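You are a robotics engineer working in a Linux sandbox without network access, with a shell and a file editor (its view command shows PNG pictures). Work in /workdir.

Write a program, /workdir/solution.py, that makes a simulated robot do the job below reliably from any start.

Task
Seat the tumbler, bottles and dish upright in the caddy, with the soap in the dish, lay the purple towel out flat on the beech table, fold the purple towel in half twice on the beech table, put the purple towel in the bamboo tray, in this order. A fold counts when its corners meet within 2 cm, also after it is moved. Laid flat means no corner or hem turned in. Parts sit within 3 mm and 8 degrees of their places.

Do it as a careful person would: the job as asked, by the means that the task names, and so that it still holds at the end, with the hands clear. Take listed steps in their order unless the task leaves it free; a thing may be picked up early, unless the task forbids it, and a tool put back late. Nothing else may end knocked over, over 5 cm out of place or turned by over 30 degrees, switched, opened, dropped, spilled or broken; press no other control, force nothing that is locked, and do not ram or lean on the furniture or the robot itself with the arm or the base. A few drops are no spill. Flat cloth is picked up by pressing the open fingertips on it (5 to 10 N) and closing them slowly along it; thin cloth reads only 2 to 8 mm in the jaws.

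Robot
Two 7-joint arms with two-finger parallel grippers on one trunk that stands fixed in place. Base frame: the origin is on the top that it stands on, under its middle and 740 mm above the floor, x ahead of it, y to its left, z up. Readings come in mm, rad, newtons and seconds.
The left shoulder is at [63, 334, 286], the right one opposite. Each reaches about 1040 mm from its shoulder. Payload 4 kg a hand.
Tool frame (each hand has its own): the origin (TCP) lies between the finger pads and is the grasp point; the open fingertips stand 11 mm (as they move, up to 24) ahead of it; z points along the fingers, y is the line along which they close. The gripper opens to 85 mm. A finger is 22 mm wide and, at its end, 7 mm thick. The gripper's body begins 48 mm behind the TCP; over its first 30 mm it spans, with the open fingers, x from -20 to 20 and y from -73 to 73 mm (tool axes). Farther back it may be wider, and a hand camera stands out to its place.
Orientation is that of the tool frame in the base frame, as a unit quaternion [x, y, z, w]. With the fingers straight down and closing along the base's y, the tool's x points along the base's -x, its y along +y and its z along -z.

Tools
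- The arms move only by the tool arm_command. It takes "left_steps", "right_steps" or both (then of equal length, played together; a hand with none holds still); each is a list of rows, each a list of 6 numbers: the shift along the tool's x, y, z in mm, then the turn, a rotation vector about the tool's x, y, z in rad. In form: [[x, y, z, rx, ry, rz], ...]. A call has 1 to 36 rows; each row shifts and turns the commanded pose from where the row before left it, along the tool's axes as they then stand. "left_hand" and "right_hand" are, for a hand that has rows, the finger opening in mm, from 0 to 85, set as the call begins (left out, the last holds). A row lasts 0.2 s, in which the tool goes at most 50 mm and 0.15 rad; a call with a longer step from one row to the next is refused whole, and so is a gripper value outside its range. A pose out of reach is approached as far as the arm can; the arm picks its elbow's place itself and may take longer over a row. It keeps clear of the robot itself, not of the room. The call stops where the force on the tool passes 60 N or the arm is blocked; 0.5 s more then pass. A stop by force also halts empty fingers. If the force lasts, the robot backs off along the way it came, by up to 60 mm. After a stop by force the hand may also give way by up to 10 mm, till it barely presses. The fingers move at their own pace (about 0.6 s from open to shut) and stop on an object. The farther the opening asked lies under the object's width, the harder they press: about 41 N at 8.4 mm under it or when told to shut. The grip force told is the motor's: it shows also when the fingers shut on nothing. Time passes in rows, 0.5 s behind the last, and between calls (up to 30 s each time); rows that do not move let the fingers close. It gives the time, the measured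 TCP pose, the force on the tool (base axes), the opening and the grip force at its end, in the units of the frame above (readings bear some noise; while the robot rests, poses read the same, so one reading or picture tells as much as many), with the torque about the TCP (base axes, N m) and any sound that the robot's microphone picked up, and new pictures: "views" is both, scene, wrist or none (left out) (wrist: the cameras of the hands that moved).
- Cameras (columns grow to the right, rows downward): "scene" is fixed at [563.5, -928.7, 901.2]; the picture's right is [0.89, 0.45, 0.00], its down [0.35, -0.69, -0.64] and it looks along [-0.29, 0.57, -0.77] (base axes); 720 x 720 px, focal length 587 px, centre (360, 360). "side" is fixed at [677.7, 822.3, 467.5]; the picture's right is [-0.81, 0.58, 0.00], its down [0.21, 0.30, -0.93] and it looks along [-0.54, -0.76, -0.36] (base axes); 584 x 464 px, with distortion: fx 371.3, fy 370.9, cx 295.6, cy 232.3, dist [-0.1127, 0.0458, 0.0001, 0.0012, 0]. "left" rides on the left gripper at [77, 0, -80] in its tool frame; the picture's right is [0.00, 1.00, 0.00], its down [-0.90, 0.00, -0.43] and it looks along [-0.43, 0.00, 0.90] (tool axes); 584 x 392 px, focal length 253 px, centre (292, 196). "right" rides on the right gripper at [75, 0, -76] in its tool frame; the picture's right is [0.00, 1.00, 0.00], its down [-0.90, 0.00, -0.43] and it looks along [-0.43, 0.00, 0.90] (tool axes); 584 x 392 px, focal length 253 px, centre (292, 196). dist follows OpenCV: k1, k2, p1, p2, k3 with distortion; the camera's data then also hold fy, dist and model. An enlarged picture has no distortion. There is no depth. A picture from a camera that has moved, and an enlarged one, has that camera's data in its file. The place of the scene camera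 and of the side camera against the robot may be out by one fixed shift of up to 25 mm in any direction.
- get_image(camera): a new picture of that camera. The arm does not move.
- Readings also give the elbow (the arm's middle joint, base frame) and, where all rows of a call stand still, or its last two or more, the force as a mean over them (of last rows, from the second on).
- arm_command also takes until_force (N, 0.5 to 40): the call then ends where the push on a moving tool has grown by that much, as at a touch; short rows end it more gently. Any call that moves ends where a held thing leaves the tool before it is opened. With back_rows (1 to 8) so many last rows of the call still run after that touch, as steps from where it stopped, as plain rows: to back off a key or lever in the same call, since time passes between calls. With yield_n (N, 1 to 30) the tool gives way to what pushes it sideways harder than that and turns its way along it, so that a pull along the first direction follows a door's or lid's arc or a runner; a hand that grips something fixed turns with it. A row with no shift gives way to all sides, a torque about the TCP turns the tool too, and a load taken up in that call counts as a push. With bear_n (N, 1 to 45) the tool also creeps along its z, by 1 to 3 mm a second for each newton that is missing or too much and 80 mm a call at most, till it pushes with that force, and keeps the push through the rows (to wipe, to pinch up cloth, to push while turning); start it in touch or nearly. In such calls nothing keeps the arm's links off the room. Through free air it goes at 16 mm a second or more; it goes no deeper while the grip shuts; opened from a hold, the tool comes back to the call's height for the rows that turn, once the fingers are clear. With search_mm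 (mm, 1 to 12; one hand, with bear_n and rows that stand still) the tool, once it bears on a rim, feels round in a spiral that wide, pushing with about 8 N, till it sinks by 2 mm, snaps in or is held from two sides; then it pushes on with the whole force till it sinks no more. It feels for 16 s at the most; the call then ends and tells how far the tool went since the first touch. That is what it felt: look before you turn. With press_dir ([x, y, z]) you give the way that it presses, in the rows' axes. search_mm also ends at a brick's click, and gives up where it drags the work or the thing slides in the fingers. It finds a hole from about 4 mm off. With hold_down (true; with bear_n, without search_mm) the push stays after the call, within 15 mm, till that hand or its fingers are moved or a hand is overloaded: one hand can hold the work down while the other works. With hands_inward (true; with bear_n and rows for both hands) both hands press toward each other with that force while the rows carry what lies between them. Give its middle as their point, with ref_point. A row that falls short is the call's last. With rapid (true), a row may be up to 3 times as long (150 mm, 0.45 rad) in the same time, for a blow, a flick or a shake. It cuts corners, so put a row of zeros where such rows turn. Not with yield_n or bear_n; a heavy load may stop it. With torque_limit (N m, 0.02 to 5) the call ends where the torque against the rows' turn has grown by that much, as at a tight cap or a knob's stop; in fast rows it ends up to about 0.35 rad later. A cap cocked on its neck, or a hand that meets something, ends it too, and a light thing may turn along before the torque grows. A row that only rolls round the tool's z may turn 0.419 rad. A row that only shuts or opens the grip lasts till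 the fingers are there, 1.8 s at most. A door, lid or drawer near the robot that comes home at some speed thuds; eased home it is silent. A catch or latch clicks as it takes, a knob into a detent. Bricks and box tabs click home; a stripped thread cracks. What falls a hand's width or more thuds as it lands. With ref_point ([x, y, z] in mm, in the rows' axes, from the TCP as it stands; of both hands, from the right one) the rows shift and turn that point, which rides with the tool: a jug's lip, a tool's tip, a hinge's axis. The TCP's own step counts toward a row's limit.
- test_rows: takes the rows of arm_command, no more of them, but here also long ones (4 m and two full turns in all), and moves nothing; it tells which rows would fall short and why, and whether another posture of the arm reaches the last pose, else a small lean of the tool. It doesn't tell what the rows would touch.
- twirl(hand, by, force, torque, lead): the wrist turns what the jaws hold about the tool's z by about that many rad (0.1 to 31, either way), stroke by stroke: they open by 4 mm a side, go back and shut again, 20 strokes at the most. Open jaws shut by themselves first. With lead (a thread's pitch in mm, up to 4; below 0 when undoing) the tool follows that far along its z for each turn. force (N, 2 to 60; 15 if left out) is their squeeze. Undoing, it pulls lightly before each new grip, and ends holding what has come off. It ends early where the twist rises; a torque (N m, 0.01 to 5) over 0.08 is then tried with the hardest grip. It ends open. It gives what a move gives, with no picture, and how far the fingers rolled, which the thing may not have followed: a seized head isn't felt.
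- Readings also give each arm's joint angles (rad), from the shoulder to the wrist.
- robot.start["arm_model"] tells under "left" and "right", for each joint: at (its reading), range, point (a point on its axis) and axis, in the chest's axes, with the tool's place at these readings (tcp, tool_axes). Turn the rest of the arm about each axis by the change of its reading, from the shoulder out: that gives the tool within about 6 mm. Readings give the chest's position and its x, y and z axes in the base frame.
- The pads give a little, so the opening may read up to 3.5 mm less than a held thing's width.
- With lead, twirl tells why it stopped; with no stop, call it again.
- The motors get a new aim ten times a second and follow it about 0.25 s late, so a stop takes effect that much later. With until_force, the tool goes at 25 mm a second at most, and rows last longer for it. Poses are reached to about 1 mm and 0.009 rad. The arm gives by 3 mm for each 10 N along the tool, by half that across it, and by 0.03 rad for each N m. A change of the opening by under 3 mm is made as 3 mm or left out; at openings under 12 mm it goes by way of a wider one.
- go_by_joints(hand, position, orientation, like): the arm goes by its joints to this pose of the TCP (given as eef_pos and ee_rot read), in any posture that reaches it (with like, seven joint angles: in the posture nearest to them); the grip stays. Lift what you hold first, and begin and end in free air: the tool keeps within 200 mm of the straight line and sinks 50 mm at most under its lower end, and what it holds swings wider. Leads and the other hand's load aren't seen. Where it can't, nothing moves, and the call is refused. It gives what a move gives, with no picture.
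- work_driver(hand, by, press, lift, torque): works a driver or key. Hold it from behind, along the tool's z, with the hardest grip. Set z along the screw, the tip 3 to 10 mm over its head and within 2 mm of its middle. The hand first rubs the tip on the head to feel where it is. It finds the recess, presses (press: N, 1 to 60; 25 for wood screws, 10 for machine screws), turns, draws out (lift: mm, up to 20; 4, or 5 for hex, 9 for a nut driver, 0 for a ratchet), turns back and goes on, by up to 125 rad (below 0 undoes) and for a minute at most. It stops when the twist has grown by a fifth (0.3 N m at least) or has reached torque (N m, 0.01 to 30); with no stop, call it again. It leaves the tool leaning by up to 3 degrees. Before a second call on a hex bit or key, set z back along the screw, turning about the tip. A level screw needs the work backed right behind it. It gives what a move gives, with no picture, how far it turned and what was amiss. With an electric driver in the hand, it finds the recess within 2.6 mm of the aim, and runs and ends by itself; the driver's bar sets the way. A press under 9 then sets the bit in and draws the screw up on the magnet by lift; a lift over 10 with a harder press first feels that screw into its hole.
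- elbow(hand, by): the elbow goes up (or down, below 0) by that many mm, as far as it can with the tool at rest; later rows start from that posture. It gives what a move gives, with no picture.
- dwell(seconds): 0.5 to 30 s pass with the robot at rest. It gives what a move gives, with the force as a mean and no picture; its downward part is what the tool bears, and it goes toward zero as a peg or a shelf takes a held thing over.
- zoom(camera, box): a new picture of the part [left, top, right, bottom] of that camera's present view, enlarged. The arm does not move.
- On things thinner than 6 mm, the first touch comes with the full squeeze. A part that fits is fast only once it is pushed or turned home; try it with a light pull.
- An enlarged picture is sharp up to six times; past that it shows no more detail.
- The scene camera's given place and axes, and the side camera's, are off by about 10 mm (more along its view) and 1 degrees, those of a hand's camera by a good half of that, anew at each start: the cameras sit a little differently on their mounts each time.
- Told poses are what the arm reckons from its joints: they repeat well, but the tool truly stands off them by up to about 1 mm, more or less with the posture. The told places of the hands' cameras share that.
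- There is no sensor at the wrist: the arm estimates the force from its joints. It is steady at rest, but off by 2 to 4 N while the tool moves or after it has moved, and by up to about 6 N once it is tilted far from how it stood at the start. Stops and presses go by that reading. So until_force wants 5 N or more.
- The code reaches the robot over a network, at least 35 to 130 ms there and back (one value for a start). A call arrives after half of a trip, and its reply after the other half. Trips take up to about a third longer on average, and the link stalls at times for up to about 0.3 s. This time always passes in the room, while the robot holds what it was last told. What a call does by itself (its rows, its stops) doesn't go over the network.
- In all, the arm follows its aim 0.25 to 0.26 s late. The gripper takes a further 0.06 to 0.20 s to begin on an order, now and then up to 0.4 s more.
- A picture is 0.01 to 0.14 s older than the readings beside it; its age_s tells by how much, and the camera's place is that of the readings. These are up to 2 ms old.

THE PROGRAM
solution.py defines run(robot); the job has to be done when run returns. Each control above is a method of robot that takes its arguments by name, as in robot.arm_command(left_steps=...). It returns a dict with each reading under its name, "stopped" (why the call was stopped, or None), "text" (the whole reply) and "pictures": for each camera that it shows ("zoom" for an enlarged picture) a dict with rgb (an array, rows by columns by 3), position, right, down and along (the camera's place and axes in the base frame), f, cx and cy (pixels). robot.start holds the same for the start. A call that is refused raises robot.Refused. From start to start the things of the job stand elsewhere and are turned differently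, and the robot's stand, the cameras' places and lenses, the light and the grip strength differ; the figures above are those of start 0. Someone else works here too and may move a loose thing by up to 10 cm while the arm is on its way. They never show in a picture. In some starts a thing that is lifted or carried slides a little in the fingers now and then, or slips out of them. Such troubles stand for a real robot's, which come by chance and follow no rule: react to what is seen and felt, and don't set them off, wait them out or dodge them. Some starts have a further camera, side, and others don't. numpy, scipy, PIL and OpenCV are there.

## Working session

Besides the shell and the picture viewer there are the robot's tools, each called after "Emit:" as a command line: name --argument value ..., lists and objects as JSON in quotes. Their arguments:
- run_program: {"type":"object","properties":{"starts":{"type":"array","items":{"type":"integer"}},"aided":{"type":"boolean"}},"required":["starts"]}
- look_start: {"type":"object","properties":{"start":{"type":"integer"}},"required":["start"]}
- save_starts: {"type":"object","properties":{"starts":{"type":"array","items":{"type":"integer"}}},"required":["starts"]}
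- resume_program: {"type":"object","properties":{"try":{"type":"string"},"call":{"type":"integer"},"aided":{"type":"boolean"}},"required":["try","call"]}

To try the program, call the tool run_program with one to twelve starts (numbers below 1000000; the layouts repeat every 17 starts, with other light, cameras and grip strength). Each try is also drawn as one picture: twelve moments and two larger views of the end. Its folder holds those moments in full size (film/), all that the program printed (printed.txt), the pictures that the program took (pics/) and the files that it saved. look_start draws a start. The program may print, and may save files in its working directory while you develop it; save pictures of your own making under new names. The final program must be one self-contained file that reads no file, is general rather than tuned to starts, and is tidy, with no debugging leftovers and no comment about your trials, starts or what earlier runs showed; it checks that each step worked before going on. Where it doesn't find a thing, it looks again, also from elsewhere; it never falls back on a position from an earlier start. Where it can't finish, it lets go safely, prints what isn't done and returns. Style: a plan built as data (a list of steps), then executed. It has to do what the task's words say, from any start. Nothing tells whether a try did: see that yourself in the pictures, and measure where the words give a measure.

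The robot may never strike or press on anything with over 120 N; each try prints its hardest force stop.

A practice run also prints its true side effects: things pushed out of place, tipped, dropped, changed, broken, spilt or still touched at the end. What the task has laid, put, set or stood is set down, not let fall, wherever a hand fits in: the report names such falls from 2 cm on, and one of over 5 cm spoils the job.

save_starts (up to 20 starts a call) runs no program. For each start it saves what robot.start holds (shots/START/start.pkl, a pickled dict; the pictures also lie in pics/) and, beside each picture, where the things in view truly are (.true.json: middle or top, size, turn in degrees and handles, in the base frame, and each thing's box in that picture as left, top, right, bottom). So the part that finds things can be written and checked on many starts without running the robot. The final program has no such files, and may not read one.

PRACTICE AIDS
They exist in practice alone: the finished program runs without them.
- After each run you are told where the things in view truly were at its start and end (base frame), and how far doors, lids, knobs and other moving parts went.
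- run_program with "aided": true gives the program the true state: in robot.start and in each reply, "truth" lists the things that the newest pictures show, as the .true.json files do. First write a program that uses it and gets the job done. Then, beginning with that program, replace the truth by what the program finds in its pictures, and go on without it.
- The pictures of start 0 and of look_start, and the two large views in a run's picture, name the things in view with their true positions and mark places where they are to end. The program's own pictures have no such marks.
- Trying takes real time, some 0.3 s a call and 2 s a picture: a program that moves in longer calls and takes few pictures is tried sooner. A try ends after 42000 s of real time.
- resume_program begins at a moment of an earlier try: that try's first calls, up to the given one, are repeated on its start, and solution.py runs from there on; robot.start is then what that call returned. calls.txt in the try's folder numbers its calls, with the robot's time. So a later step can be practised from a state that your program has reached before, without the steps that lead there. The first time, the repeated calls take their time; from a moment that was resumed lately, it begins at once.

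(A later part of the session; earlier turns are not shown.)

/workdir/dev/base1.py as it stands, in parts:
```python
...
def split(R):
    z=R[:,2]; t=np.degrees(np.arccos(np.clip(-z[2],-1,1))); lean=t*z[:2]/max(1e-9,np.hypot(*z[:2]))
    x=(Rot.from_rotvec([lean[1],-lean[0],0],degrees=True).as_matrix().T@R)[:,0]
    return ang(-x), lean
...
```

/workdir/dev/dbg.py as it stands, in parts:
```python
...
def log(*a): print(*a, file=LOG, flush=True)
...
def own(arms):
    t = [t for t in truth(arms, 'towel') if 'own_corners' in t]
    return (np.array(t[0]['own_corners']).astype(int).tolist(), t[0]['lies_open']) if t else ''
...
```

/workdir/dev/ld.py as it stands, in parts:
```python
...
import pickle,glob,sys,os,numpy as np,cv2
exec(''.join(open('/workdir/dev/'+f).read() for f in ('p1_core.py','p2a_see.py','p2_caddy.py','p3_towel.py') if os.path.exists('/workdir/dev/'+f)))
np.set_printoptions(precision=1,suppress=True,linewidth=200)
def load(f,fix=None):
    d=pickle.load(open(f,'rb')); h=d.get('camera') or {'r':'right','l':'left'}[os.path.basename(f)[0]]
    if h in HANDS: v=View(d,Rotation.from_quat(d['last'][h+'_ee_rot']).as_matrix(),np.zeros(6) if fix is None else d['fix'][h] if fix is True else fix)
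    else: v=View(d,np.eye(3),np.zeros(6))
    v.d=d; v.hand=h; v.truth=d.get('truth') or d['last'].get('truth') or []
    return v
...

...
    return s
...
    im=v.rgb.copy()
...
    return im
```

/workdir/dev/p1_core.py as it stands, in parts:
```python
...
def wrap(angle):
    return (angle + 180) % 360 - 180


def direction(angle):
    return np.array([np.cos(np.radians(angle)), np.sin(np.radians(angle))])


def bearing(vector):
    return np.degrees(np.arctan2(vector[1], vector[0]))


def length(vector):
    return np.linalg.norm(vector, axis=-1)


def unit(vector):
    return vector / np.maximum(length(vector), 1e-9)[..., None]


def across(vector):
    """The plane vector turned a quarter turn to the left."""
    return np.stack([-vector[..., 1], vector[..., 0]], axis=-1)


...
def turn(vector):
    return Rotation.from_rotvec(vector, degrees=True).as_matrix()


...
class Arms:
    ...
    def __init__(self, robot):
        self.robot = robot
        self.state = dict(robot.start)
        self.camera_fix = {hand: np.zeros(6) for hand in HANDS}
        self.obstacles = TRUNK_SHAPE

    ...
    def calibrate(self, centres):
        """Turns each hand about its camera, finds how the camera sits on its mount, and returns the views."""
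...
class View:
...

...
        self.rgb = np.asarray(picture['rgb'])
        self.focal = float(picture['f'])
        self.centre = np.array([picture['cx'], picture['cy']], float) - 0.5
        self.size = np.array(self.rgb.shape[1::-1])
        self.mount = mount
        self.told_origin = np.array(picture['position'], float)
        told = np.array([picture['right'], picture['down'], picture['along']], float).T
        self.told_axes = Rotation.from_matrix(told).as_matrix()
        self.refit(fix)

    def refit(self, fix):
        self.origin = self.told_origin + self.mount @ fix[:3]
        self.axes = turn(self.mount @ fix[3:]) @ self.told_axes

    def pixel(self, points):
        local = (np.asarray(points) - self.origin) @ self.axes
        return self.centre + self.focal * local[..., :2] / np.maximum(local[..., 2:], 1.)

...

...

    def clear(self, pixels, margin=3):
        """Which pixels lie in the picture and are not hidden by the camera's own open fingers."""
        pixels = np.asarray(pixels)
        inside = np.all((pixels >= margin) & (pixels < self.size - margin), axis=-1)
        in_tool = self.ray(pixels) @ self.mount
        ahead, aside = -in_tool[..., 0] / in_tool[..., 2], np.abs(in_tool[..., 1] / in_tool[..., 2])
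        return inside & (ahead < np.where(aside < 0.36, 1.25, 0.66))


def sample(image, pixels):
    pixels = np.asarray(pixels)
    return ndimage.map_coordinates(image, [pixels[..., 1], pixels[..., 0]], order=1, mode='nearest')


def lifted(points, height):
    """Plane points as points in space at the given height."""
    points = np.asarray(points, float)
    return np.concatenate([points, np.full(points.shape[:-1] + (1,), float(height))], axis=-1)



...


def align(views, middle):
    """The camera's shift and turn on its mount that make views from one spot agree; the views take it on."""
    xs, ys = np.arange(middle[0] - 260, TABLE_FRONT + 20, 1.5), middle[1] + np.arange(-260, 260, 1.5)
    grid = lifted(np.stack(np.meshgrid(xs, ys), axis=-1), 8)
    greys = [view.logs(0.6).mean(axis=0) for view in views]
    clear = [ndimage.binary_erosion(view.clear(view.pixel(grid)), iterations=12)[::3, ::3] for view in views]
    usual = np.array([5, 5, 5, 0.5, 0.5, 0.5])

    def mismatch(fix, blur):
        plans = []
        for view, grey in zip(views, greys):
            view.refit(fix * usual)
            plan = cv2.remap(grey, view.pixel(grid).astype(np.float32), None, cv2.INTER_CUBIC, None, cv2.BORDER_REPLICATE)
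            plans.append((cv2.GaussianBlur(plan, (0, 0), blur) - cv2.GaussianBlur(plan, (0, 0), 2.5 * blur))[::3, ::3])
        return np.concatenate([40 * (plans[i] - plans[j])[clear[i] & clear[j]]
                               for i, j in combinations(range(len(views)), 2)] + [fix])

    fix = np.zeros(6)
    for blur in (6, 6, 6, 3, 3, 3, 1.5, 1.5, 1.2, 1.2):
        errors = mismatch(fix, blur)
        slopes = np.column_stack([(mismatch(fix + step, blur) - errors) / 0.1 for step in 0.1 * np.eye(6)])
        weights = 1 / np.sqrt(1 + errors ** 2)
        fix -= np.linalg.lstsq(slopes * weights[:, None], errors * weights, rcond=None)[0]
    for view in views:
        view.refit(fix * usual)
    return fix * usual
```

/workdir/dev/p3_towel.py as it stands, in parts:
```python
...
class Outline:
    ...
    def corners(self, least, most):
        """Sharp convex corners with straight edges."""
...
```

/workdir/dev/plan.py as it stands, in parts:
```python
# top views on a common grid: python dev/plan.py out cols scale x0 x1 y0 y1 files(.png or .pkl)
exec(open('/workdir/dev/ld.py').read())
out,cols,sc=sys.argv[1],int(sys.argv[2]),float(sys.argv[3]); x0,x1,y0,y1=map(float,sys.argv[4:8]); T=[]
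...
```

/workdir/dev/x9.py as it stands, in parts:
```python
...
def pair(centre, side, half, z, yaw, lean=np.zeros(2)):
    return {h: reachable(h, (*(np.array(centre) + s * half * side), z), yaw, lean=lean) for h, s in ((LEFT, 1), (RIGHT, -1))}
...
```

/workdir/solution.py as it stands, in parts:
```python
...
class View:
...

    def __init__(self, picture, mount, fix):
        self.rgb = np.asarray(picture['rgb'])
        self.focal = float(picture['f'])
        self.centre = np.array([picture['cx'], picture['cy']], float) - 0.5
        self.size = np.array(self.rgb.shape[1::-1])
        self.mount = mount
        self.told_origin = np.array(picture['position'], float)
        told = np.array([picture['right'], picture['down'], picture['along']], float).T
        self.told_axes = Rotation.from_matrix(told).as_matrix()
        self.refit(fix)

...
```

View /tmp/a.png

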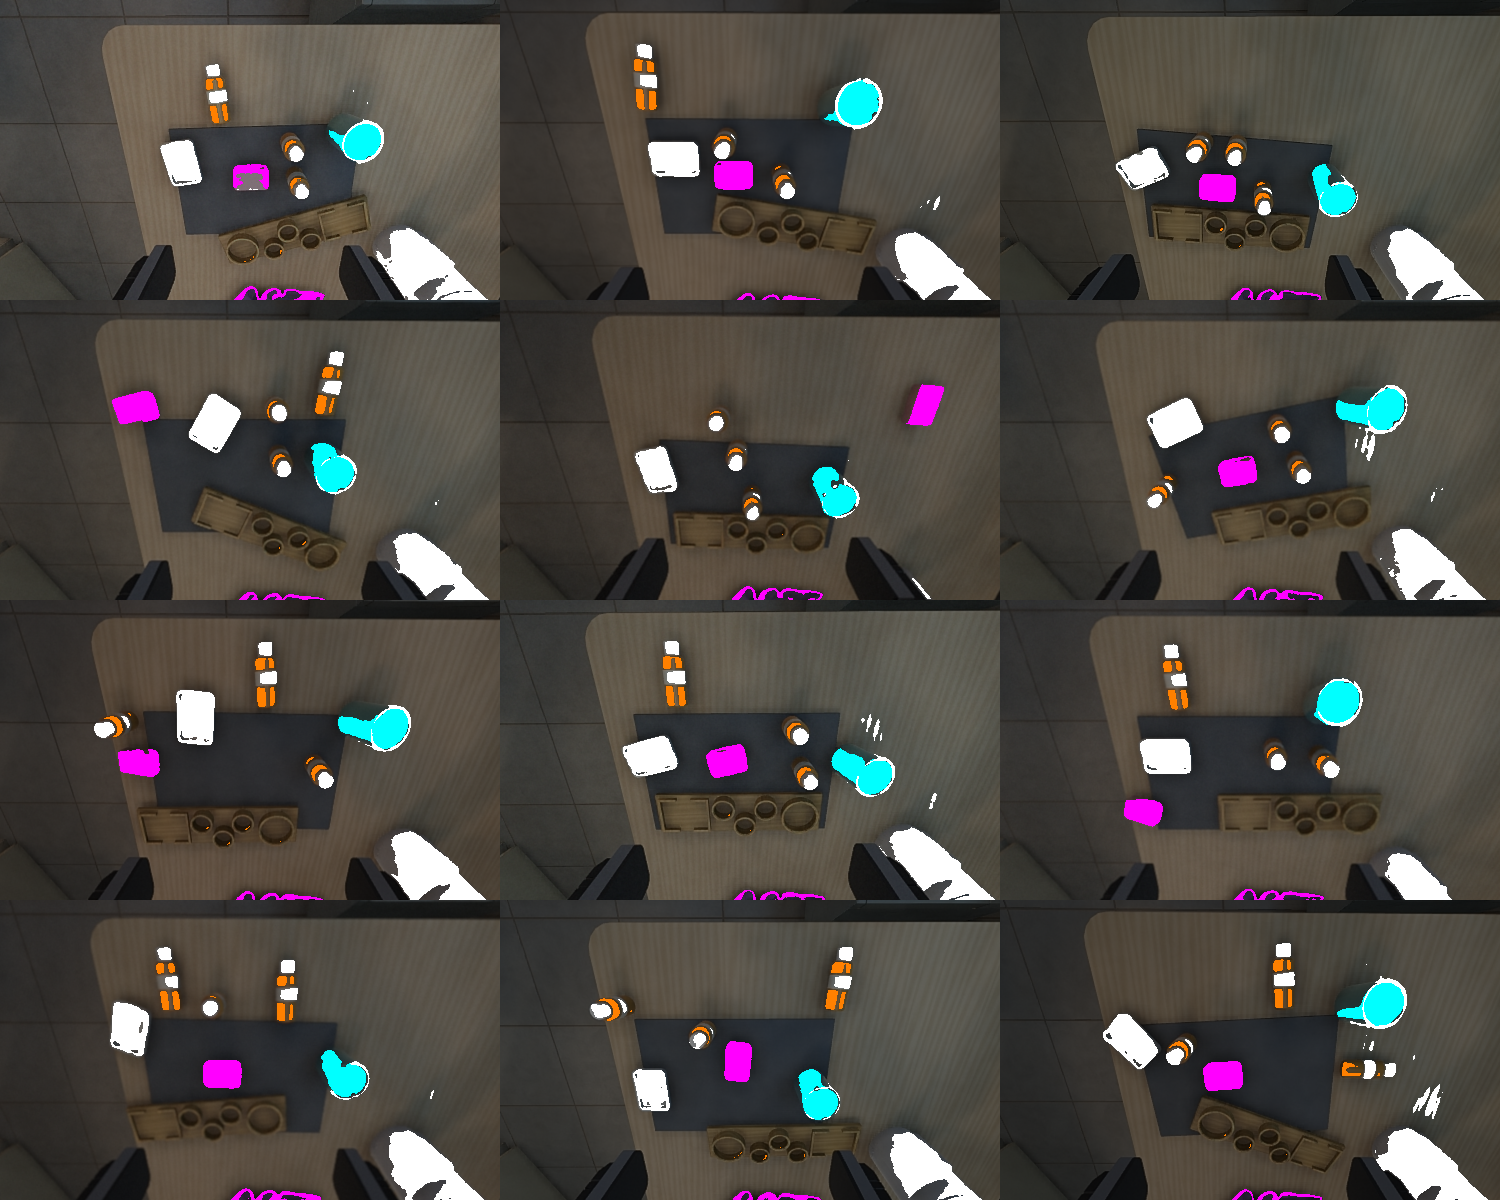

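```bash
cd /workdir; cat > dev/p2a_see.py <<'E'

# ---------------------------------------------------------------- seeing the caddy and its parts

def loop(size, corner, height, at=(0., 0.)):
    """Points round a level rectangle with rounded corners."""
    ways = direction(np.arange(3.75, 360, 7.5)).T
    return lifted(np.sign(ways) * (np.divide(size, 2) - corner) + corner * ways + at, height)


def ring(diameter, height, at=(0., 0.)):
    return loop((diameter, diameter), diameter / 2, height, at)


# A convex piece of a thing. Its tint weighs the logarithms of red, green and blue against the table's and is at
# least `least` on the piece. A piece with a `ridge` is a bright rim that wide, and not a filled shape.
Piece = namedtuple('Piece', 'points tint least ridge', defaults=[0.])
# A kind of thing, with the origin in the middle of its foot.
Kind = namedtuple('Kind', 'name size corner pieces')

WHITENESS, BRIGHTNESS = (-0.25, 0, 1), (0.5, 0.5, 0)
SMALL_RINGS, BIG_RING, DISH_SEAT = [(-25.5, 16.), (10.5, -16.), (46.5, 16.)], (105., 0.), (-94.5, 0.)
PLATE, DISH_FLOOR = 10., 4.

CADDY = Kind('caddy', (290, 74, 32), 2, [
    Piece(ring(60.6, 32, BIG_RING), BRIGHTNESS, -0.7, 3.),
    *[Piece(ring(36.6, 32, at), BRIGHTNESS, -0.7, 3.) for at in SMALL_RINGS],
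    Piece(loop((82.4, 60.4), 0.5, 19, DISH_SEAT), BRIGHTNESS, -0.7, 3.5)])
TUMBLER = Kind('tumbler', (54, 54, 88), 27, [
    Piece(np.vstack([ring(51, 0), ring(54, 2), ring(54, 88)]), (-1, 0.6, 0.4), 0.35)])
BOTTLE = Kind('bottle', (30, 30, 82), 15, [
    Piece(np.vstack([ring(26, 0), ring(30, 2), ring(30, 61), ring(23, 66)]), (1.2, -0.5, -0.6), 0.25),
    Piece(np.vstack([ring(20, 66), ring(20, 82)]), WHITENESS, 0.05)])
DISH = Kind('dish', (76, 54, 18), 8, [
    Piece(np.vstack([loop((76, 54), 8, 17), loop((74, 52), 7, 18)]), WHITENESS, 0.15)])
SOAP = Kind('soap', (58, 38, 28), 4, [
    Piece(np.vstack([loop((58 - 2 * inset, 38 - 2 * inset), 4.1 - inset, z)
                     for inset, z in ((4, 0), (1.2, 1.2), (0, 4), (0, 24), (1.2, 26.8), (4, 28))]), (1, -1.7, 0.8), 0.14)])


class Thing(namedtuple('Thing', 'kind position axes')):
    """A thing of some kind where it is."""

    def place(self, points):
        return self.position + np.asarray(points, float) @ self.axes.T

    @property
    def middle(self):
        return self.place((0, 0, self.kind.size[2] / 2))

    @property
    def tilt(self):
        return np.degrees(np.arccos(np.clip(self.axes[2, 2], -1, 1)))

    def moved(self, shift, rotation, pivot):
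        return Thing(self.kind, pivot + shift + rotation @ (self.position - pivot), rotation @ self.axes)

    def distance(self, points):
        """How far points lie from the upright prism that holds the thing."""
        local = np.abs((points - self.middle) @ self.axes) - np.divide(self.kind.size, 2)
        aside = length(np.maximum(local[..., :2] + self.kind.corner, 0)) - self.kind.corner
        return np.hypot(np.maximum(aside, 0), np.maximum(local[..., 2], 0))


def contour(view, thing, piece, count=64):
    """Points of a piece, in the thing's frame, that lie on its outline in a view, and the outward normals there."""
    pixels = view.pixel(thing.place(piece.points))
    order = cv2.convexHull(pixels.astype(np.float32), returnPoints=False)[:, 0]
    order = np.r_[order, order[0]]
    sides = np.diff(pixels[order], axis=0)
    arc = np.r_[0, np.cumsum(length(sides))]
    spots = (np.arange(count) + 0.5) / count * arc[-1]
    points = np.column_stack([np.interp(spots, arc, column) for column in piece.points[order].T])
    return points, -across(unit(sides[np.searchsorted(arc, spots) - 1]))


def find_edges(view, thing, piece, reach):
    """Looks for a piece's outline within `reach` mm. Returns the points in view, their normals (over the error to be
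    expected), the pixels where they show, and whether they do."""
    points, normals = contour(view, thing, piece)
    pixels = view.pixel(thing.place(points))
    shown = view.clear(pixels)
    points, normals, pixels = points[shown], normals[shown], pixels[shown]
    scale = view.focal / length(thing.place(piece.points.mean(axis=0)) - view.origin)
    offsets = np.linspace(-1, 1, 25) * reach * scale
    width = max(1.3, offsets[1] - offsets[0], piece.ridge * scale)
    image = view.tinted(piece.tint)

    def profile(shift):
        return sample(image, pixels[:, None] + (offsets + shift)[:, None] * normals[:, None])

    if piece.ridge:
        inside = np.mean([profile(shift * width) for shift in (-0.35, -0.12, 0.12, 0.35)], axis=0)
        outside = [profile(shift * width) for shift in (-1, 1)]
        contrast = np.where(inside > np.max(outside, axis=0) - 0.08, inside - np.mean(outside, axis=0), 0)
    else:
        inside = profile(-width)
        contrast = inside - profile(width)
    contrast = np.where(inside > piece.least, contrast, 0)
    best = np.argmax(contrast * np.exp(-np.linspace(-0.7, 0.7, 25) ** 2), axis=1)
    peak = contrast[np.arange(len(best)), best]
    near = np.abs(offsets - offsets[best, None]) < 1.5 * width
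    weights = np.maximum(contrast - 0.6 * peak[:, None], 0) * near + 1e-9 * near
    found = pixels + (weights @ offsets / weights.sum(axis=1))[:, None] * normals
    return points, normals / (0.3 + 0.3 * scale), found, (peak > 0.1) & (best > 0) & (best < 24)


def fit(thing, views, doubt=(10, 10, 10, 15, 15, 15), frame=None, reaches=(8, 5, 3, 2)):
    """Moves a thing till its edges lie on those in the views. Returns it and the share of its edges that then do.

    `doubt` tells how far it may well be shifted and turned, in a frame (origin, axes) that is else its own.
    """
    pivot, axes = frame or (thing.middle, thing.axes)

    def changed(change):
        return thing.moved(axes @ (change[:3] * doubt[:3]), turn(axes @ (change[3:] * doubt[3:])), pivot)

    def misses(change):
        trial = changed(change)
        return np.concatenate([np.sum((view.pixel(trial.place(points)) - found) * normals, axis=1)
                               for view, (points, normals, found, _) in edges])

    change = np.zeros(6)
    for reach in reaches:
        edges = [(view, find_edges(view, changed(change), piece, reach)) for view in views for piece in thing.kind.pieces]
        valid = np.concatenate([edge[3] for _, edge in edges])
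        if valid.sum() < 20:
            return thing, 0.
        for spread in (reach, reach / 2, reach / 2):
            errors = misses(change)
            slopes = np.column_stack([(misses(change + step) - errors) / 0.01 for step in 0.01 * np.eye(6)])
            weighted = slopes.T * (0.15 * valid / (1 + (errors / spread) ** 2) ** 2)
            change -= np.linalg.solve(weighted @ slopes + np.eye(6), weighted @ errors + change)
    return changed(change), np.mean(valid & (np.abs(misses(change)) < 1.5))


def colours(view):
    """Which pixels have the colour of each kind of part."""
    red, green, blue = (view.tinted(tint) for tint in np.eye(3))
    teal = green - red > 0.5
    pink = (red + blue - 2 * green > 0.17) & (red > -0.5) & (np.abs(blue - red - 0.25) < 0.22)
    white = (blue > 0.08) & (blue - red > 0.2) & ~teal
    orange = 2.3 * red - green - blue > 0.6
    masks = {TUMBLER.name: teal, SOAP.name: pink, DISH.name: white | pink, BOTTLE.name: white | orange}
    return {name: ndimage.binary_fill_holes(ndimage.binary_closing(mask, iterations=2)) for name, mask in masks.items()}


TABLE_GRID = np.stack(np.meshgrid(np.arange(-100., 600, 2), np.arange(-850., 500, 2)), axis=-1)


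def patches(views, masks, height, least):
    """The middles and long ways of the patches at a height that fall within the mask in each view that shows them."""
    pixels = [view.pixel(lifted(TABLE_GRID, height)) for view in views]
    shown = np.array([view.clear(p) for view, p in zip(views, pixels)])
    within = np.array([cv2.remap(mask.astype(np.uint8), p.astype(np.float32), None, cv2.INTER_NEAREST) > 0
                       for mask, p in zip(masks, pixels)])
    labels, _ = ndimage.label((shown.sum(axis=0) > 1) & np.all(within | ~shown, axis=0))
    for label in np.flatnonzero(4 * np.bincount(labels.ravel())[1:] > least) + 1:
        points = TABLE_GRID[labels == label]
        middle, sizes, angle = cv2.minAreaRect(points.astype(np.float32))
        if max(sizes) < 130:
            yield np.array(middle), angle + 90 * (sizes[1] > sizes[0])


# How the parts may rest: the kind, its turn about y, the height of the face that shows from above, its least area.
RESTS = [(TUMBLER, 0, 94, 900), (TUMBLER, 90, 35, 2000), (TUMBLER, -90, 35, 2000),
         (BOTTLE, 0, 89, 80), (BOTTLE, 90, 20, 1000), (BOTTLE, -90, 20, 1000), (DISH, 0, 24, 2200), (SOAP, 0, 33, 1000)]


def find_parts(views):
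    """The parts that the views show, each as it fits them best."""
    masks, found = [colours(view) for view in views], []
    for kind, pitch, height, least in RESTS:
        for middle, yaw in patches(views, [mask[kind.name] for mask in masks], height, least):
            axes = turn((0, 0, yaw)) @ turn((0, pitch, 0))
            centre = np.r_[middle, kind.size[1] / 2 + 2 if pitch else height - kind.size[2] / 2]
            found.append(fit(Thing(kind, centre - kind.size[2] / 2 * axes[:, 2], axes), views, reaches=(12, 8, 5, 3)))
    parts = []
    for part, share in sorted(found, key=lambda pair: -pair[1]):
        if DEBUG: DEBUG(part, share)
        if share > 0.4 and not any(p.kind is part.kind and length(p.middle - part.middle) < 28 for p in parts):
            parts.append(part)
    return parts


def find_caddy(views):
    """The caddy as it fits the views best, and how well: its rings are sought in a plan of each view."""
    grid, stencil = TABLE_GRID[:400], np.stack(np.meshgrid(*[np.arange(-150., 151, 2)] * 2), axis=-1)
    plans = []
    for view in views:
        pixels = view.pixel(lifted(grid, 38))
        plan = cv2.GaussianBlur(cv2.remap(view.tinted(BRIGHTNESS), pixels.astype(np.float32), None, cv2.INTER_LINEAR), (0, 0), 0.7)
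        plans.append(np.clip(plan - cv2.GaussianBlur(plan, (0, 0), 2), -0.06, 0.06) * view.clear(pixels, 10))
    plan, guesses = np.mean(plans, axis=0).astype(np.float32), []
    for yaw in range(0, 360, 3):
        rims = np.zeros(stencil.shape[:2], np.float32)
        for piece in CADDY.pieces[:4]:
            cv2.polylines(rims, [np.int32(8 * (piece.points @ turn((0, 0, yaw)).T + 150)[:, :2])], True, 1, shift=4)
        _, score, _, (column, row) = cv2.minMaxLoc(cv2.filter2D(plan, -1, rims / rims.sum()))
        guesses.append((score, yaw, *grid[row, column]))
    return max((fit(Thing(CADDY, np.array([x, y, 6.]), turn((0, 0, yaw))), views, (8, 8, 4, 4, 2, 4))
                for _, yaw, x, y in sorted(guesses)[-3:]), key=lambda pair: pair[1])
DEBUG = None
E
python - <<'E'
s=open('/workdir/dev/p1_core.py').read()
s=s.replace('''    def __init__(self, picture, mount, fix):
''','''    def __init__(self, picture, mount, fix, table_colour=(0., 0., 0.)):
        self.table_colour, self._tinted = table_colour, {}
''')
s=s.replace('''    def clear(self, pixels, margin=3):''','''    def tinted(self, tint):
        """The weighted sum of the colours' logarithms, less that of the table."""
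        if tuple(tint) not in self._tinted:
            self._tinted[tuple(tint)] = np.float32(np.tensordot(tint, self.logs(), 1) - np.dot(tint, self.table_colour))
        return self._tinted[tuple(tint)]

    def clear(self, pixels, margin=3):''')
s=s.replace('''def align(views, middle):''','''def table_colour(views, middle):
    """The logarithms of red, green and blue on the table, which is most of what is bright round a spot."""
    spots = lifted(middle + np.stack(np.meshgrid(*[np.arange(-210, 211, 10)] * 2), axis=-1), 0)
    logs = np.hstack([[sample(log, pixels[view.clear(pixels)]) for log in view.logs()]
                      for view, pixels in ((view, view.pixel(spots)) for view in views)])
    return np.median(logs[:, logs[0] > np.median(logs[0])], axis=1)


def align(views, middle):''')
open('/workdir/dev/p1_core.py','w').write(s)
s=open('/workdir/dev/ld.py').read().replace("'p2_caddy.py'","'p2a_see.py','p2_caddy.py'")
s+='''
KINDS={'caddy':CADDY,'tumbler':TUMBLER,'bottle':BOTTLE,'dish':DISH,'soap':SOAP}
def err(p,truth):
    T=[t for t in truth if t['name'].split()[-1]==p.kind.name]
    if not T: return 'no truth'
    t=min(T,key=lambda t:length(t['centre']-p.middle)); e=p.middle-t['centre']
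    s=f"{p.kind.name[:4]} e({e[0]:.1f},{e[1]:.1f},{e[2]:.1f}) tilt {p.tilt:.1f}/{t['tilt']}"
    if p.kind.size[0]!=p.kind.size[1]: s+=f" yaw {wrap(2*(bearing(p.axes[:,1])-t['yaw']))/2:.1f}"
    return s
def draw(v,things):
    im=v.rgb.copy()
    for p in things:
        for pc in p.kind.pieces:
            pts,n,found,ok=find_edges(v,p,pc,2)
            for q,o in zip(v.pixel(p.place(pts)),ok): cv2.circle(im,tuple(np.int32(q*16)),12,(0,255,0) if o else (255,0,0),-1,16,4)
    return im
'''
open('/workdir/dev/ld.py','w').write(s)
E
cat > /tmp/t1.py <<'E'
exec(open('/workdir/dev/ld.py').read())
import time
for k in range(6):
    cal=[load(f,True) for f in sorted(glob.glob(f'runs/010_start{k}/*calibrate.pkl'))]; cal=[v for v in cal if v.hand=='right']
    fix=np.array(eval([l for l in open(f'runs/010_start{k}/log.txt') if l.startswith('FIX')][0][4:])['right'])
    vs=[load(f'runs/004_start{k}/r{i}.pkl',fix) for i in range(3)]
    col=table_colour(vs,np.array([350,-480]))
    for v in vs: v.table_colour=col
    truth=sum((v.truth for v in vs),[])
    t=time.time(); c,s=find_caddy(vs); print('==',k,err(c,truth),round(s,2),round(time.time()-t,1))
    DEBUG=lambda p,s: s>0.2 and print('    ',round(s,2),err(p,truth))
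    t=time.time(); P=find_parts(vs); print(len(P),round(time.time()-t,1))
E
python /tmp/t1.py
```

```text
== 0 cadd e(-0.6,-0.9,-0.1) tilt 1.5/0 yaw 0.1 0.9 1.2
     0.81 dish e(0.9,0.2,0.4) tilt 7.8/0 yaw 0.7
     0.75 soap e(0.2,-0.2,1.9) tilt 13.6/0 yaw 0.4
     0.7 bott e(0.2,-0.8,0.1) tilt 89.4/90
     0.66 bott e(0.5,-0.4,0.7) tilt 0.7/0
     0.65 bott e(-0.2,0.4,0.6) tilt 1.7/0
     0.6 tumb e(-0.7,-0.4,-3.7) tilt 0.7/0
     0.43 soap e(30.1,318.1,-5.0) tilt 53.0/0 yaw 29.4
     0.33 dish e(-122.4,23.1,-8.3) tilt 41.6/0 yaw 72.7
     0.33 tumb e(-17.2,-2.4,-11.2) tilt 90.3/0
     0.31 tumb e(-17.4,-1.8,-9.0) tilt 90.1/0
     0.23 soap e(19.9,377.8,-2.5) tilt 23.9/0 yaw -3.6
     0.22 bott e(-1.3,11.7,0.4) tilt 89.6/90
     0.21 dish e(-89.9,352.0,-5.5) tilt 23.4/0 yaw -50.2
7 1.4
== 1 cadd e(-0.9,-0.7,-1.2) tilt 1.7/0 yaw -0.7 0.86 1.1
     0.84 dish e(-0.3,-0.4,-0.6) tilt 3.9/0 yaw -0.2
     0.84 soap e(-0.4,-0.1,2.9) tilt 13.4/0 yaw -0.2
     0.69 bott e(-0.5,-0.6,-0.8) tilt 89.9/90
     0.65 bott e(-1.1,-0.3,0.2) tilt 0.4/0
     0.64 tumb e(-1.0,-0.1,-2.6) tilt 8.6/8
     0.61 bott e(-0.7,-0.1,0.1) tilt 0.4/0
     0.37 soap e(3.3,324.4,-9.6) tilt 46.3/0 yaw 42.5
     0.34 tumb e(-17.5,-4.1,-16.8) tilt 89.3/8
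     0.33 tumb e(-19.9,-4.8,-19.0) tilt 89.8/8
6 1.6
== 2 cadd e(0.6,-0.5,-0.9) tilt 1.5/0 yaw 0.1 0.89 1.4
     0.92 soap e(0.1,-0.4,2.6) tilt 5.7/0 yaw 1.3
     0.86 dish e(0.4,-0.9,0.3) tilt 4.1/0 yaw -0.0
     0.76 tumb e(-1.2,-0.0,-4.1) tilt 0.2/0
     0.61 bott e(0.4,-1.1,0.6) tilt 0.6/0
     0.6 bott e(-0.3,-0.6,1.0) tilt 0.2/0
     0.51 bott e(-0.6,-0.4,0.2) tilt 0.6/0
     0.37 soap e(-15.0,292.2,-1.4) tilt 46.5/0 yaw 24.2
6 1.9
== 3 cadd e(0.6,-0.7,-0.5) tilt 1.1/0 yaw 0.7 0.93 1.9
     0.96 soap e(0.2,-0.7,0.3) tilt 12.4/9 yaw -0.5
     0.8 dish e(0.0,-1.0,1.9) tilt 2.5/0 yaw -0.0
     0.7 bott e(0.4,-1.6,0.1) tilt 89.6/90
     0.69 tumb e(-1.4,-1.5,-4.0) tilt 2.3/0
     0.66 bott e(-0.6,0.0,0.8) tilt 0.6/0
     0.61 bott e(-0.5,-1.0,0.8) tilt 0.7/0
6 1.8
== 4 cadd e(-0.2,0.3,0.7) tilt 1.5/0 yaw -0.4 0.86 1.2
     0.81 dish e(-0.5,-0.4,0.4) tilt 2.9/9 yaw -0.8
     0.63 tumb e(-1.1,1.2,-2.4) tilt 1.4/0
     0.63 bott e(-0.8,0.9,3.0) tilt 0.9/0
     0.62 bott e(-0.9,0.0,1.6) tilt 0.6/0
     0.62 bott e(-1.2,0.6,2.1) tilt 0.7/0
     0.3 tumb e(-18.7,20.3,-24.0) tilt 93.0/0
     0.28 tumb e(-18.3,19.7,-25.1) tilt 84.8/0
     0.27 soap e(297.8,413.4,11.1) tilt 32.8/0 yaw -79.0
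     0.23 dish e(-134.7,324.3,8.1) tilt 8.3/9 yaw -44.9
5 1.3
== 5 cadd e(0.9,1.5,-0.0) tilt 1.3/0 yaw -0.1 0.83 1.1
     0.82 soap e(0.5,0.8,3.1) tilt 16.2/0 yaw 1.4
     0.69 dish e(0.3,1.4,0.1) tilt 5.4/8 yaw -0.0
     0.65 bott e(1.0,1.8,0.1) tilt 1.6/0
     0.63 bott e(0.5,2.0,1.8) tilt 0.7/0
     0.61 bott e(-0.5,1.0,0.6) tilt 0.3/0
     0.4 soap e(11.8,328.8,-5.3) tilt 50.0/0 yaw -3.2
     0.4 tumb e(-10.4,-0.2,-13.1) tilt 86.7/10
     0.33 dish e(-92.9,78.1,-5.9) tilt 44.9/8 yaw 5.3
     0.33 tumb e(-11.3,-0.3,-12.4) tilt 91.4/10
6 1.2
```

```bash
cd /workdir; cat >> dev/ld.py <<'E'
def true_thing(t):
    k=KINDS[t['name'].split()[-1]]; R=turn((0,0,t['yaw']+90))
    if t['tilt']==90: R=turn((0,0,t['yaw']+90))@turn((0,90,0))
    return Thing(k,np.array(t['centre'])-k.size[2]/2*R[:,2],R)
E
cat > /tmp/t2.py <<'E'
exec(open('/workdir/dev/ld.py').read())
T=[]
for k,sets in ((0,[('caddy',15,17,19,21,23,25),('tumbler',27,29),('dish',41),('soap',43,45),('bottle',31,33)]),(10,[('caddy',15,17,19,21,23),('dish',38),('soap',40,42),('bottle',34,36)])):
    cal=[load(f,True) for f in sorted(glob.glob(f'runs/013_start{k}/*calibrate.pkl'))]; cal=[v for v in cal if v.hand=='right']
    col=table_colour(cal,np.array([350,-480]))
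    for name,*ns in sets:
        vs=[load(f'runs/013_start{k}/{n:03d}_shot.pkl',True) for n in ns]
        for v in vs: v.table_colour=col
        t=min([t for t in vs[0].truth if name in t['name']],key=lambda t:length(vs[0].pixel(t['centre'])-vs[0].size/2))
        p,s=fit(true_thing(t),vs); print(k,err(p,[t]),round(s,2))
        if name=='caddy':
            for v in vs: q,s=fit(p,[v],(5,5,1,1,.5,3)); print('    ',(q.position-p.position),round(s,2))
        if name in('soap','dish','tumbler','caddy'): T+=[draw(v,[p]) for v in vs[-2:]][-1 if name=='dish' or name=='caddy' else 0:]
T=T[:9]
cv2.imwrite('/tmp/a.png',cv2.resize(np.vstack([np.hstack(T[i:i+3]) for i in range(0,9,3)])[:,:,::-1],None,fx=.8,fy=.8,interpolation=cv2.INTER_AREA))
E
python /tmp/t2.py
```

```text
0 cadd e(0.1,-1.2,0.0) tilt 1.3/0 yaw -0.1 0.46
     [ 1.2 -0.3  0. ] 0.65
     [ 0.3 -1.4 -0.4] 0.42
     [-0.1  0.3 -0.2] 0.5
     [-0.1  0.7 -0.4] 0.63
     [ 0.1  0.9 -0.6] 0.58
     [-0.9  0.9  0. ] 0.66
0 tumb e(-1.8,1.0,-1.6) tilt 3.9/0 0.7
0 dish e(1.4,-0.3,1.3) tilt 1.5/0 yaw 0.6 1.0
0 soap e(0.6,-1.1,0.4) tilt 0.6/0 yaw -0.6 0.99
0 bott e(0.0,-1.1,-0.1) tilt 0.7/0 0.69
10 cadd e(-0.6,-0.2,0.1) tilt 5.3/6 yaw -0.2 0.46
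     [-0.3 -3.9 -0.2] 0.49
     [-0.5 -0.9 -0.4] 0.45
     [-0.1  0.  -0.3] 0.44
     [ 0.2 -1.6 -0.2] 0.51
     [-0.2  1.2 -0. ] 0.69
10 dish e(0.2,-0.4,0.1) tilt 1.6/0 yaw -0.2 1.0
10 soap e(0.3,-0.6,0.6) tilt 1.1/0 yaw -0.3 0.73
10 bott e(-0.1,-0.4,0.1) tilt 0.3/0 0.84
```

View /tmp/a.png

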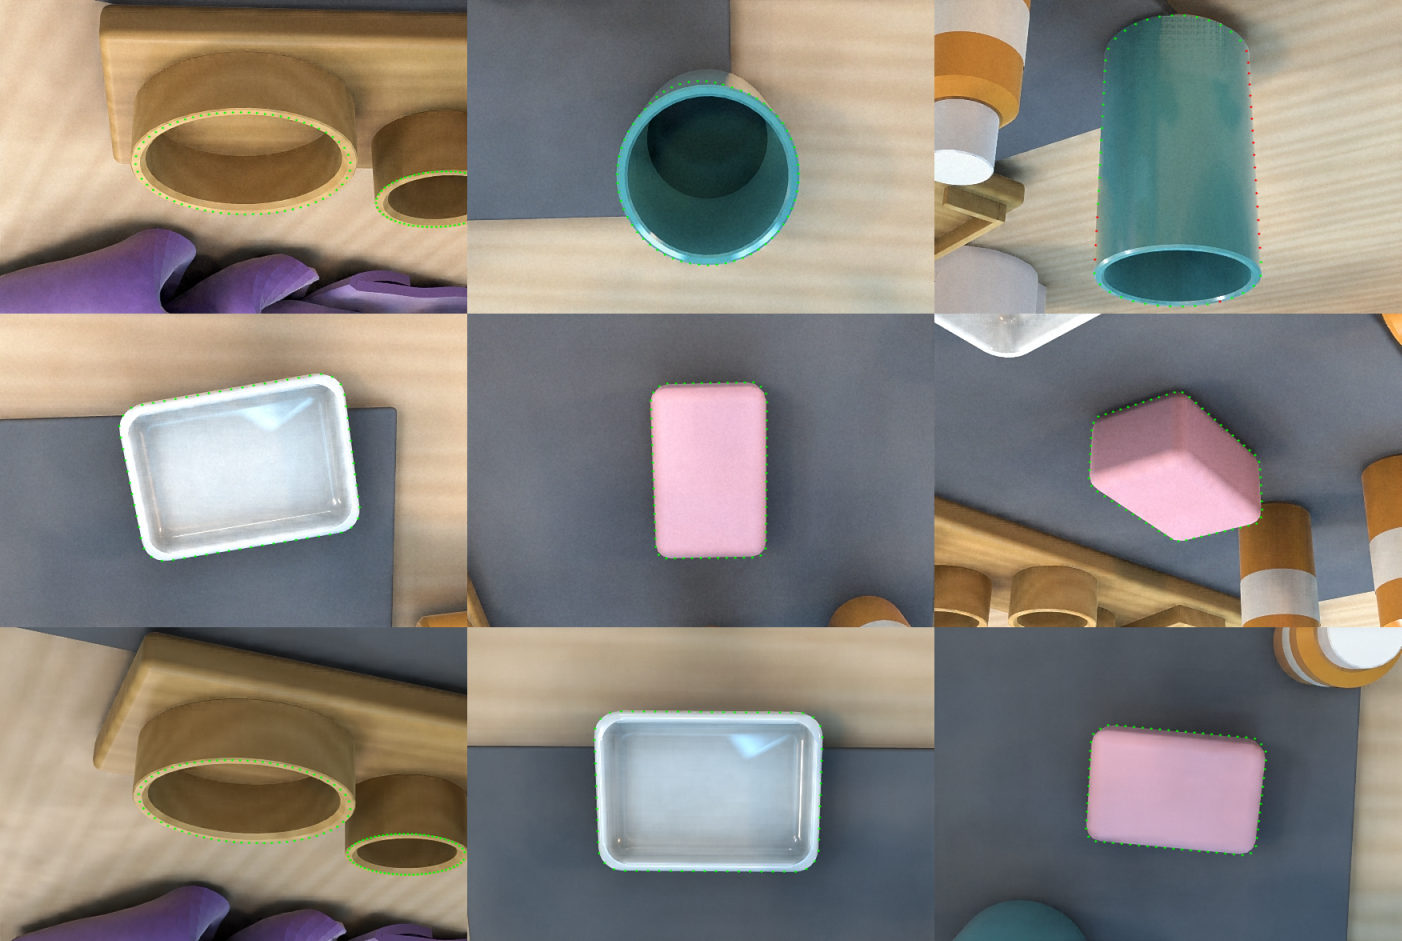

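```bash
cd /workdir; cat > /tmp/t3.py <<'E'
exec(open('/workdir/dev/ld.py').read())
np.set_printoptions(precision=2)
S=[]
for k,ns in ((0,(15,17,19,21,23,25)),(10,(15,17,19,21,23))):
    cal=[load(f,True) for f in sorted(glob.glob(f'runs/013_start{k}/*calibrate.pkl'))]; cal=[v for v in cal if v.hand=='right']
    vs=[load(f'runs/013_start{k}/{n:03d}_shot.pkl',True) for n in ns]; fix=vs[0].d['fix']['right']
    col=table_colour(cal,np.array([350,-480])); vs+=cal
    for v in vs: v.table_colour=col; v.refit(fix)
    t=[t for t in vs[0].truth if 'caddy' in t['name']][0]; p,s=fit(true_thing(t),vs); S.append((vs,fix,p,t))
def geo(g,i,P):
    c=np.array([BIG_RING,*SMALL_RINGS,DISH_SEAT][i]); Q=P.copy()
    if i==4: Q[:,:2]=c+(P[:,:2]-c)*(1+g[12:14]/np.array([82.4,60.4])); Q[:,2]+=g[14]
    else: Q[:,:2]=c+(P[:,:2]-c)*(1+g[10+(i>0)]/(60.6,36.6)[i>0])
    Q[:,:2]+=g[2*i:2*i+2]; return Q
E=[[(v,i,find_edges(v,p,pc,3)) for v in vs for i,pc in enumerate(CADDY.pieces)] for vs,fix,p,t in S]
def res(x,free=1):
    out=[x[:15]/1.0]
    for j,(vs,fix,p,t) in enumerate(S):
        y=x[15+12*j:27+12*j]; q=p.moved(y[:3],turn(y[3:6]),p.middle)
        for v in vs: v.refit(fix+y[6:])
        out+=[0.3*np.sum((v.pixel(q.place(geo(x,i,e[0])))-e[2])*e[1],1)[e[3]] for v,i,e in E[j]]+[y[6:]/np.array([3,3,3,.3,.3,.3])]
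    return np.concatenate(out)
r=least_squares(res,np.zeros(39),loss='soft_l1',f_scale=0.3); x=r.x
print('rms',np.median(np.abs(res(0*x)))/.3,np.median(np.abs(res(x)))/.3); print(x[:10].reshape(5,2),x[10:15])
for j,(vs,fix,p,t) in enumerate(S):
    y=x[15+12*j:27+12*j]; q=p.moved(y[:3],turn(y[3:6]),p.middle); print(err(p,[t]),'->',err(q,[t]),y[6:],q.axes[:,2])
E
python /tmp/t3.py
```

```text
rms 0.8997712241574362 0.36634631941450346
[[ 0.2  -0.55]
 [-0.02  0.08]
 [-0.32  0.25]
 [-0.2   0.13]
 [ 0.38 -0.14]] [-1.   -1.28 -1.01 -0.91  2.63]
cadd e(0.0,-1.0,-0.2) tilt 1.2/0 yaw 0.0 -> cadd e(-0.0,-0.8,-0.3) tilt 1.3/0 yaw 0.2 [-2.25 -0.93 -0.18 -0.13  0.27 -0.03] [ 0.02 -0.01  1.  ]
cadd e(-0.5,-0.4,-0.0) tilt 6.5/6 yaw -0.1 -> cadd e(-0.4,-0.3,-0.4) tilt 5.1/6 yaw 0.3 [-0.58 -1.4  -0.25 -0.14  0.09 -0.07] [0.01 0.09 1.  ]
```

```bash
cd /workdir; python - <<'E'
s=open('/tmp/t3.py').read()
s=s.replace("    Q[:,:2]+=g[2*i:2*i+2]; return Q","    if 0<i<4: Q[:,2]+=g[39]\n    Q[:,:2]+=g[2*i:2*i+2]; return Q")
s=s.replace("np.zeros(39)","np.zeros(40)").replace("out=[x[:15]/1.0]","out=[x[:15]/2.0]").replace("x[10:15])","x[10:15],x[39])")
s=s.replace("        for v in vs: v.refit(fix+y[6:])\n","        for v in vs: v.refit(fix+y[6:])\n        if j==0: out+=[q.axes[:2,2]*3000]\n")
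open('/tmp/t3.py','w').write(s)
E
python /tmp/t3.py
sed -i 's/ring(36.6, 32, at)/ring(35.6, 30, at)/; s/ring(60.6, 32, BIG_RING)/ring(59.6, 32, BIG_RING)/' dev/p2a_see.py; sed -i 's/60.6,36.6/59.6,35.6/' /tmp/t3.py; python /tmp/t3.py
```

```text
rms 0.9004644291632602 0.35693912830373287
[[ 0.23 -0.  ]
 [-0.13  0.15]
 [-0.2   0.13]
 [-0.16  0.02]
 [ 0.28 -0.33]] [-0.8  -1.16 -0.69 -0.55  5.52] 1.827474228581163
cadd e(0.0,-1.0,-0.2) tilt 1.2/0 yaw 0.0 -> cadd e(0.1,-1.0,-2.1) tilt 0.0/0 yaw 0.0 [-2.67 -0.92 -0.22 -0.14  0.34 -0.04] [ 0. -0.  1.]
cadd e(-0.5,-0.4,-0.0) tilt 6.5/6 yaw -0.1 -> cadd e(-0.2,-0.4,-2.4) tilt 5.3/6 yaw 0.2 [-0.48 -1.42 -0.16 -0.15  0.07 -0.06] [0.   0.09 1.  ]
rms 0.741983993169566 0.3656342112727747
[[ 0.21 -0.08]
 [-0.14  0.16]
 [-0.21  0.14]
 [-0.14  0.04]
 [ 0.31 -0.28]] [ 0.12 -0.14 -0.73 -0.48  5.2 ] 3.4703343972967695
cadd e(0.2,-0.8,1.6) tilt 1.4/0 yaw -0.2 -> cadd e(0.1,-1.0,-1.8) tilt 0.0/0 yaw 0.0 [-2.74 -0.82 -0.24 -0.12  0.35 -0.03] [ 0. -0.  1.]
cadd e(-0.4,-0.2,1.7) tilt 4.8/6 yaw -0.4 -> cadd e(-0.2,-0.4,-2.0) tilt 5.3/6 yaw 0.1 [-0.52 -1.35 -0.17 -0.14  0.08 -0.05] [0.   0.09 1.  ]
```

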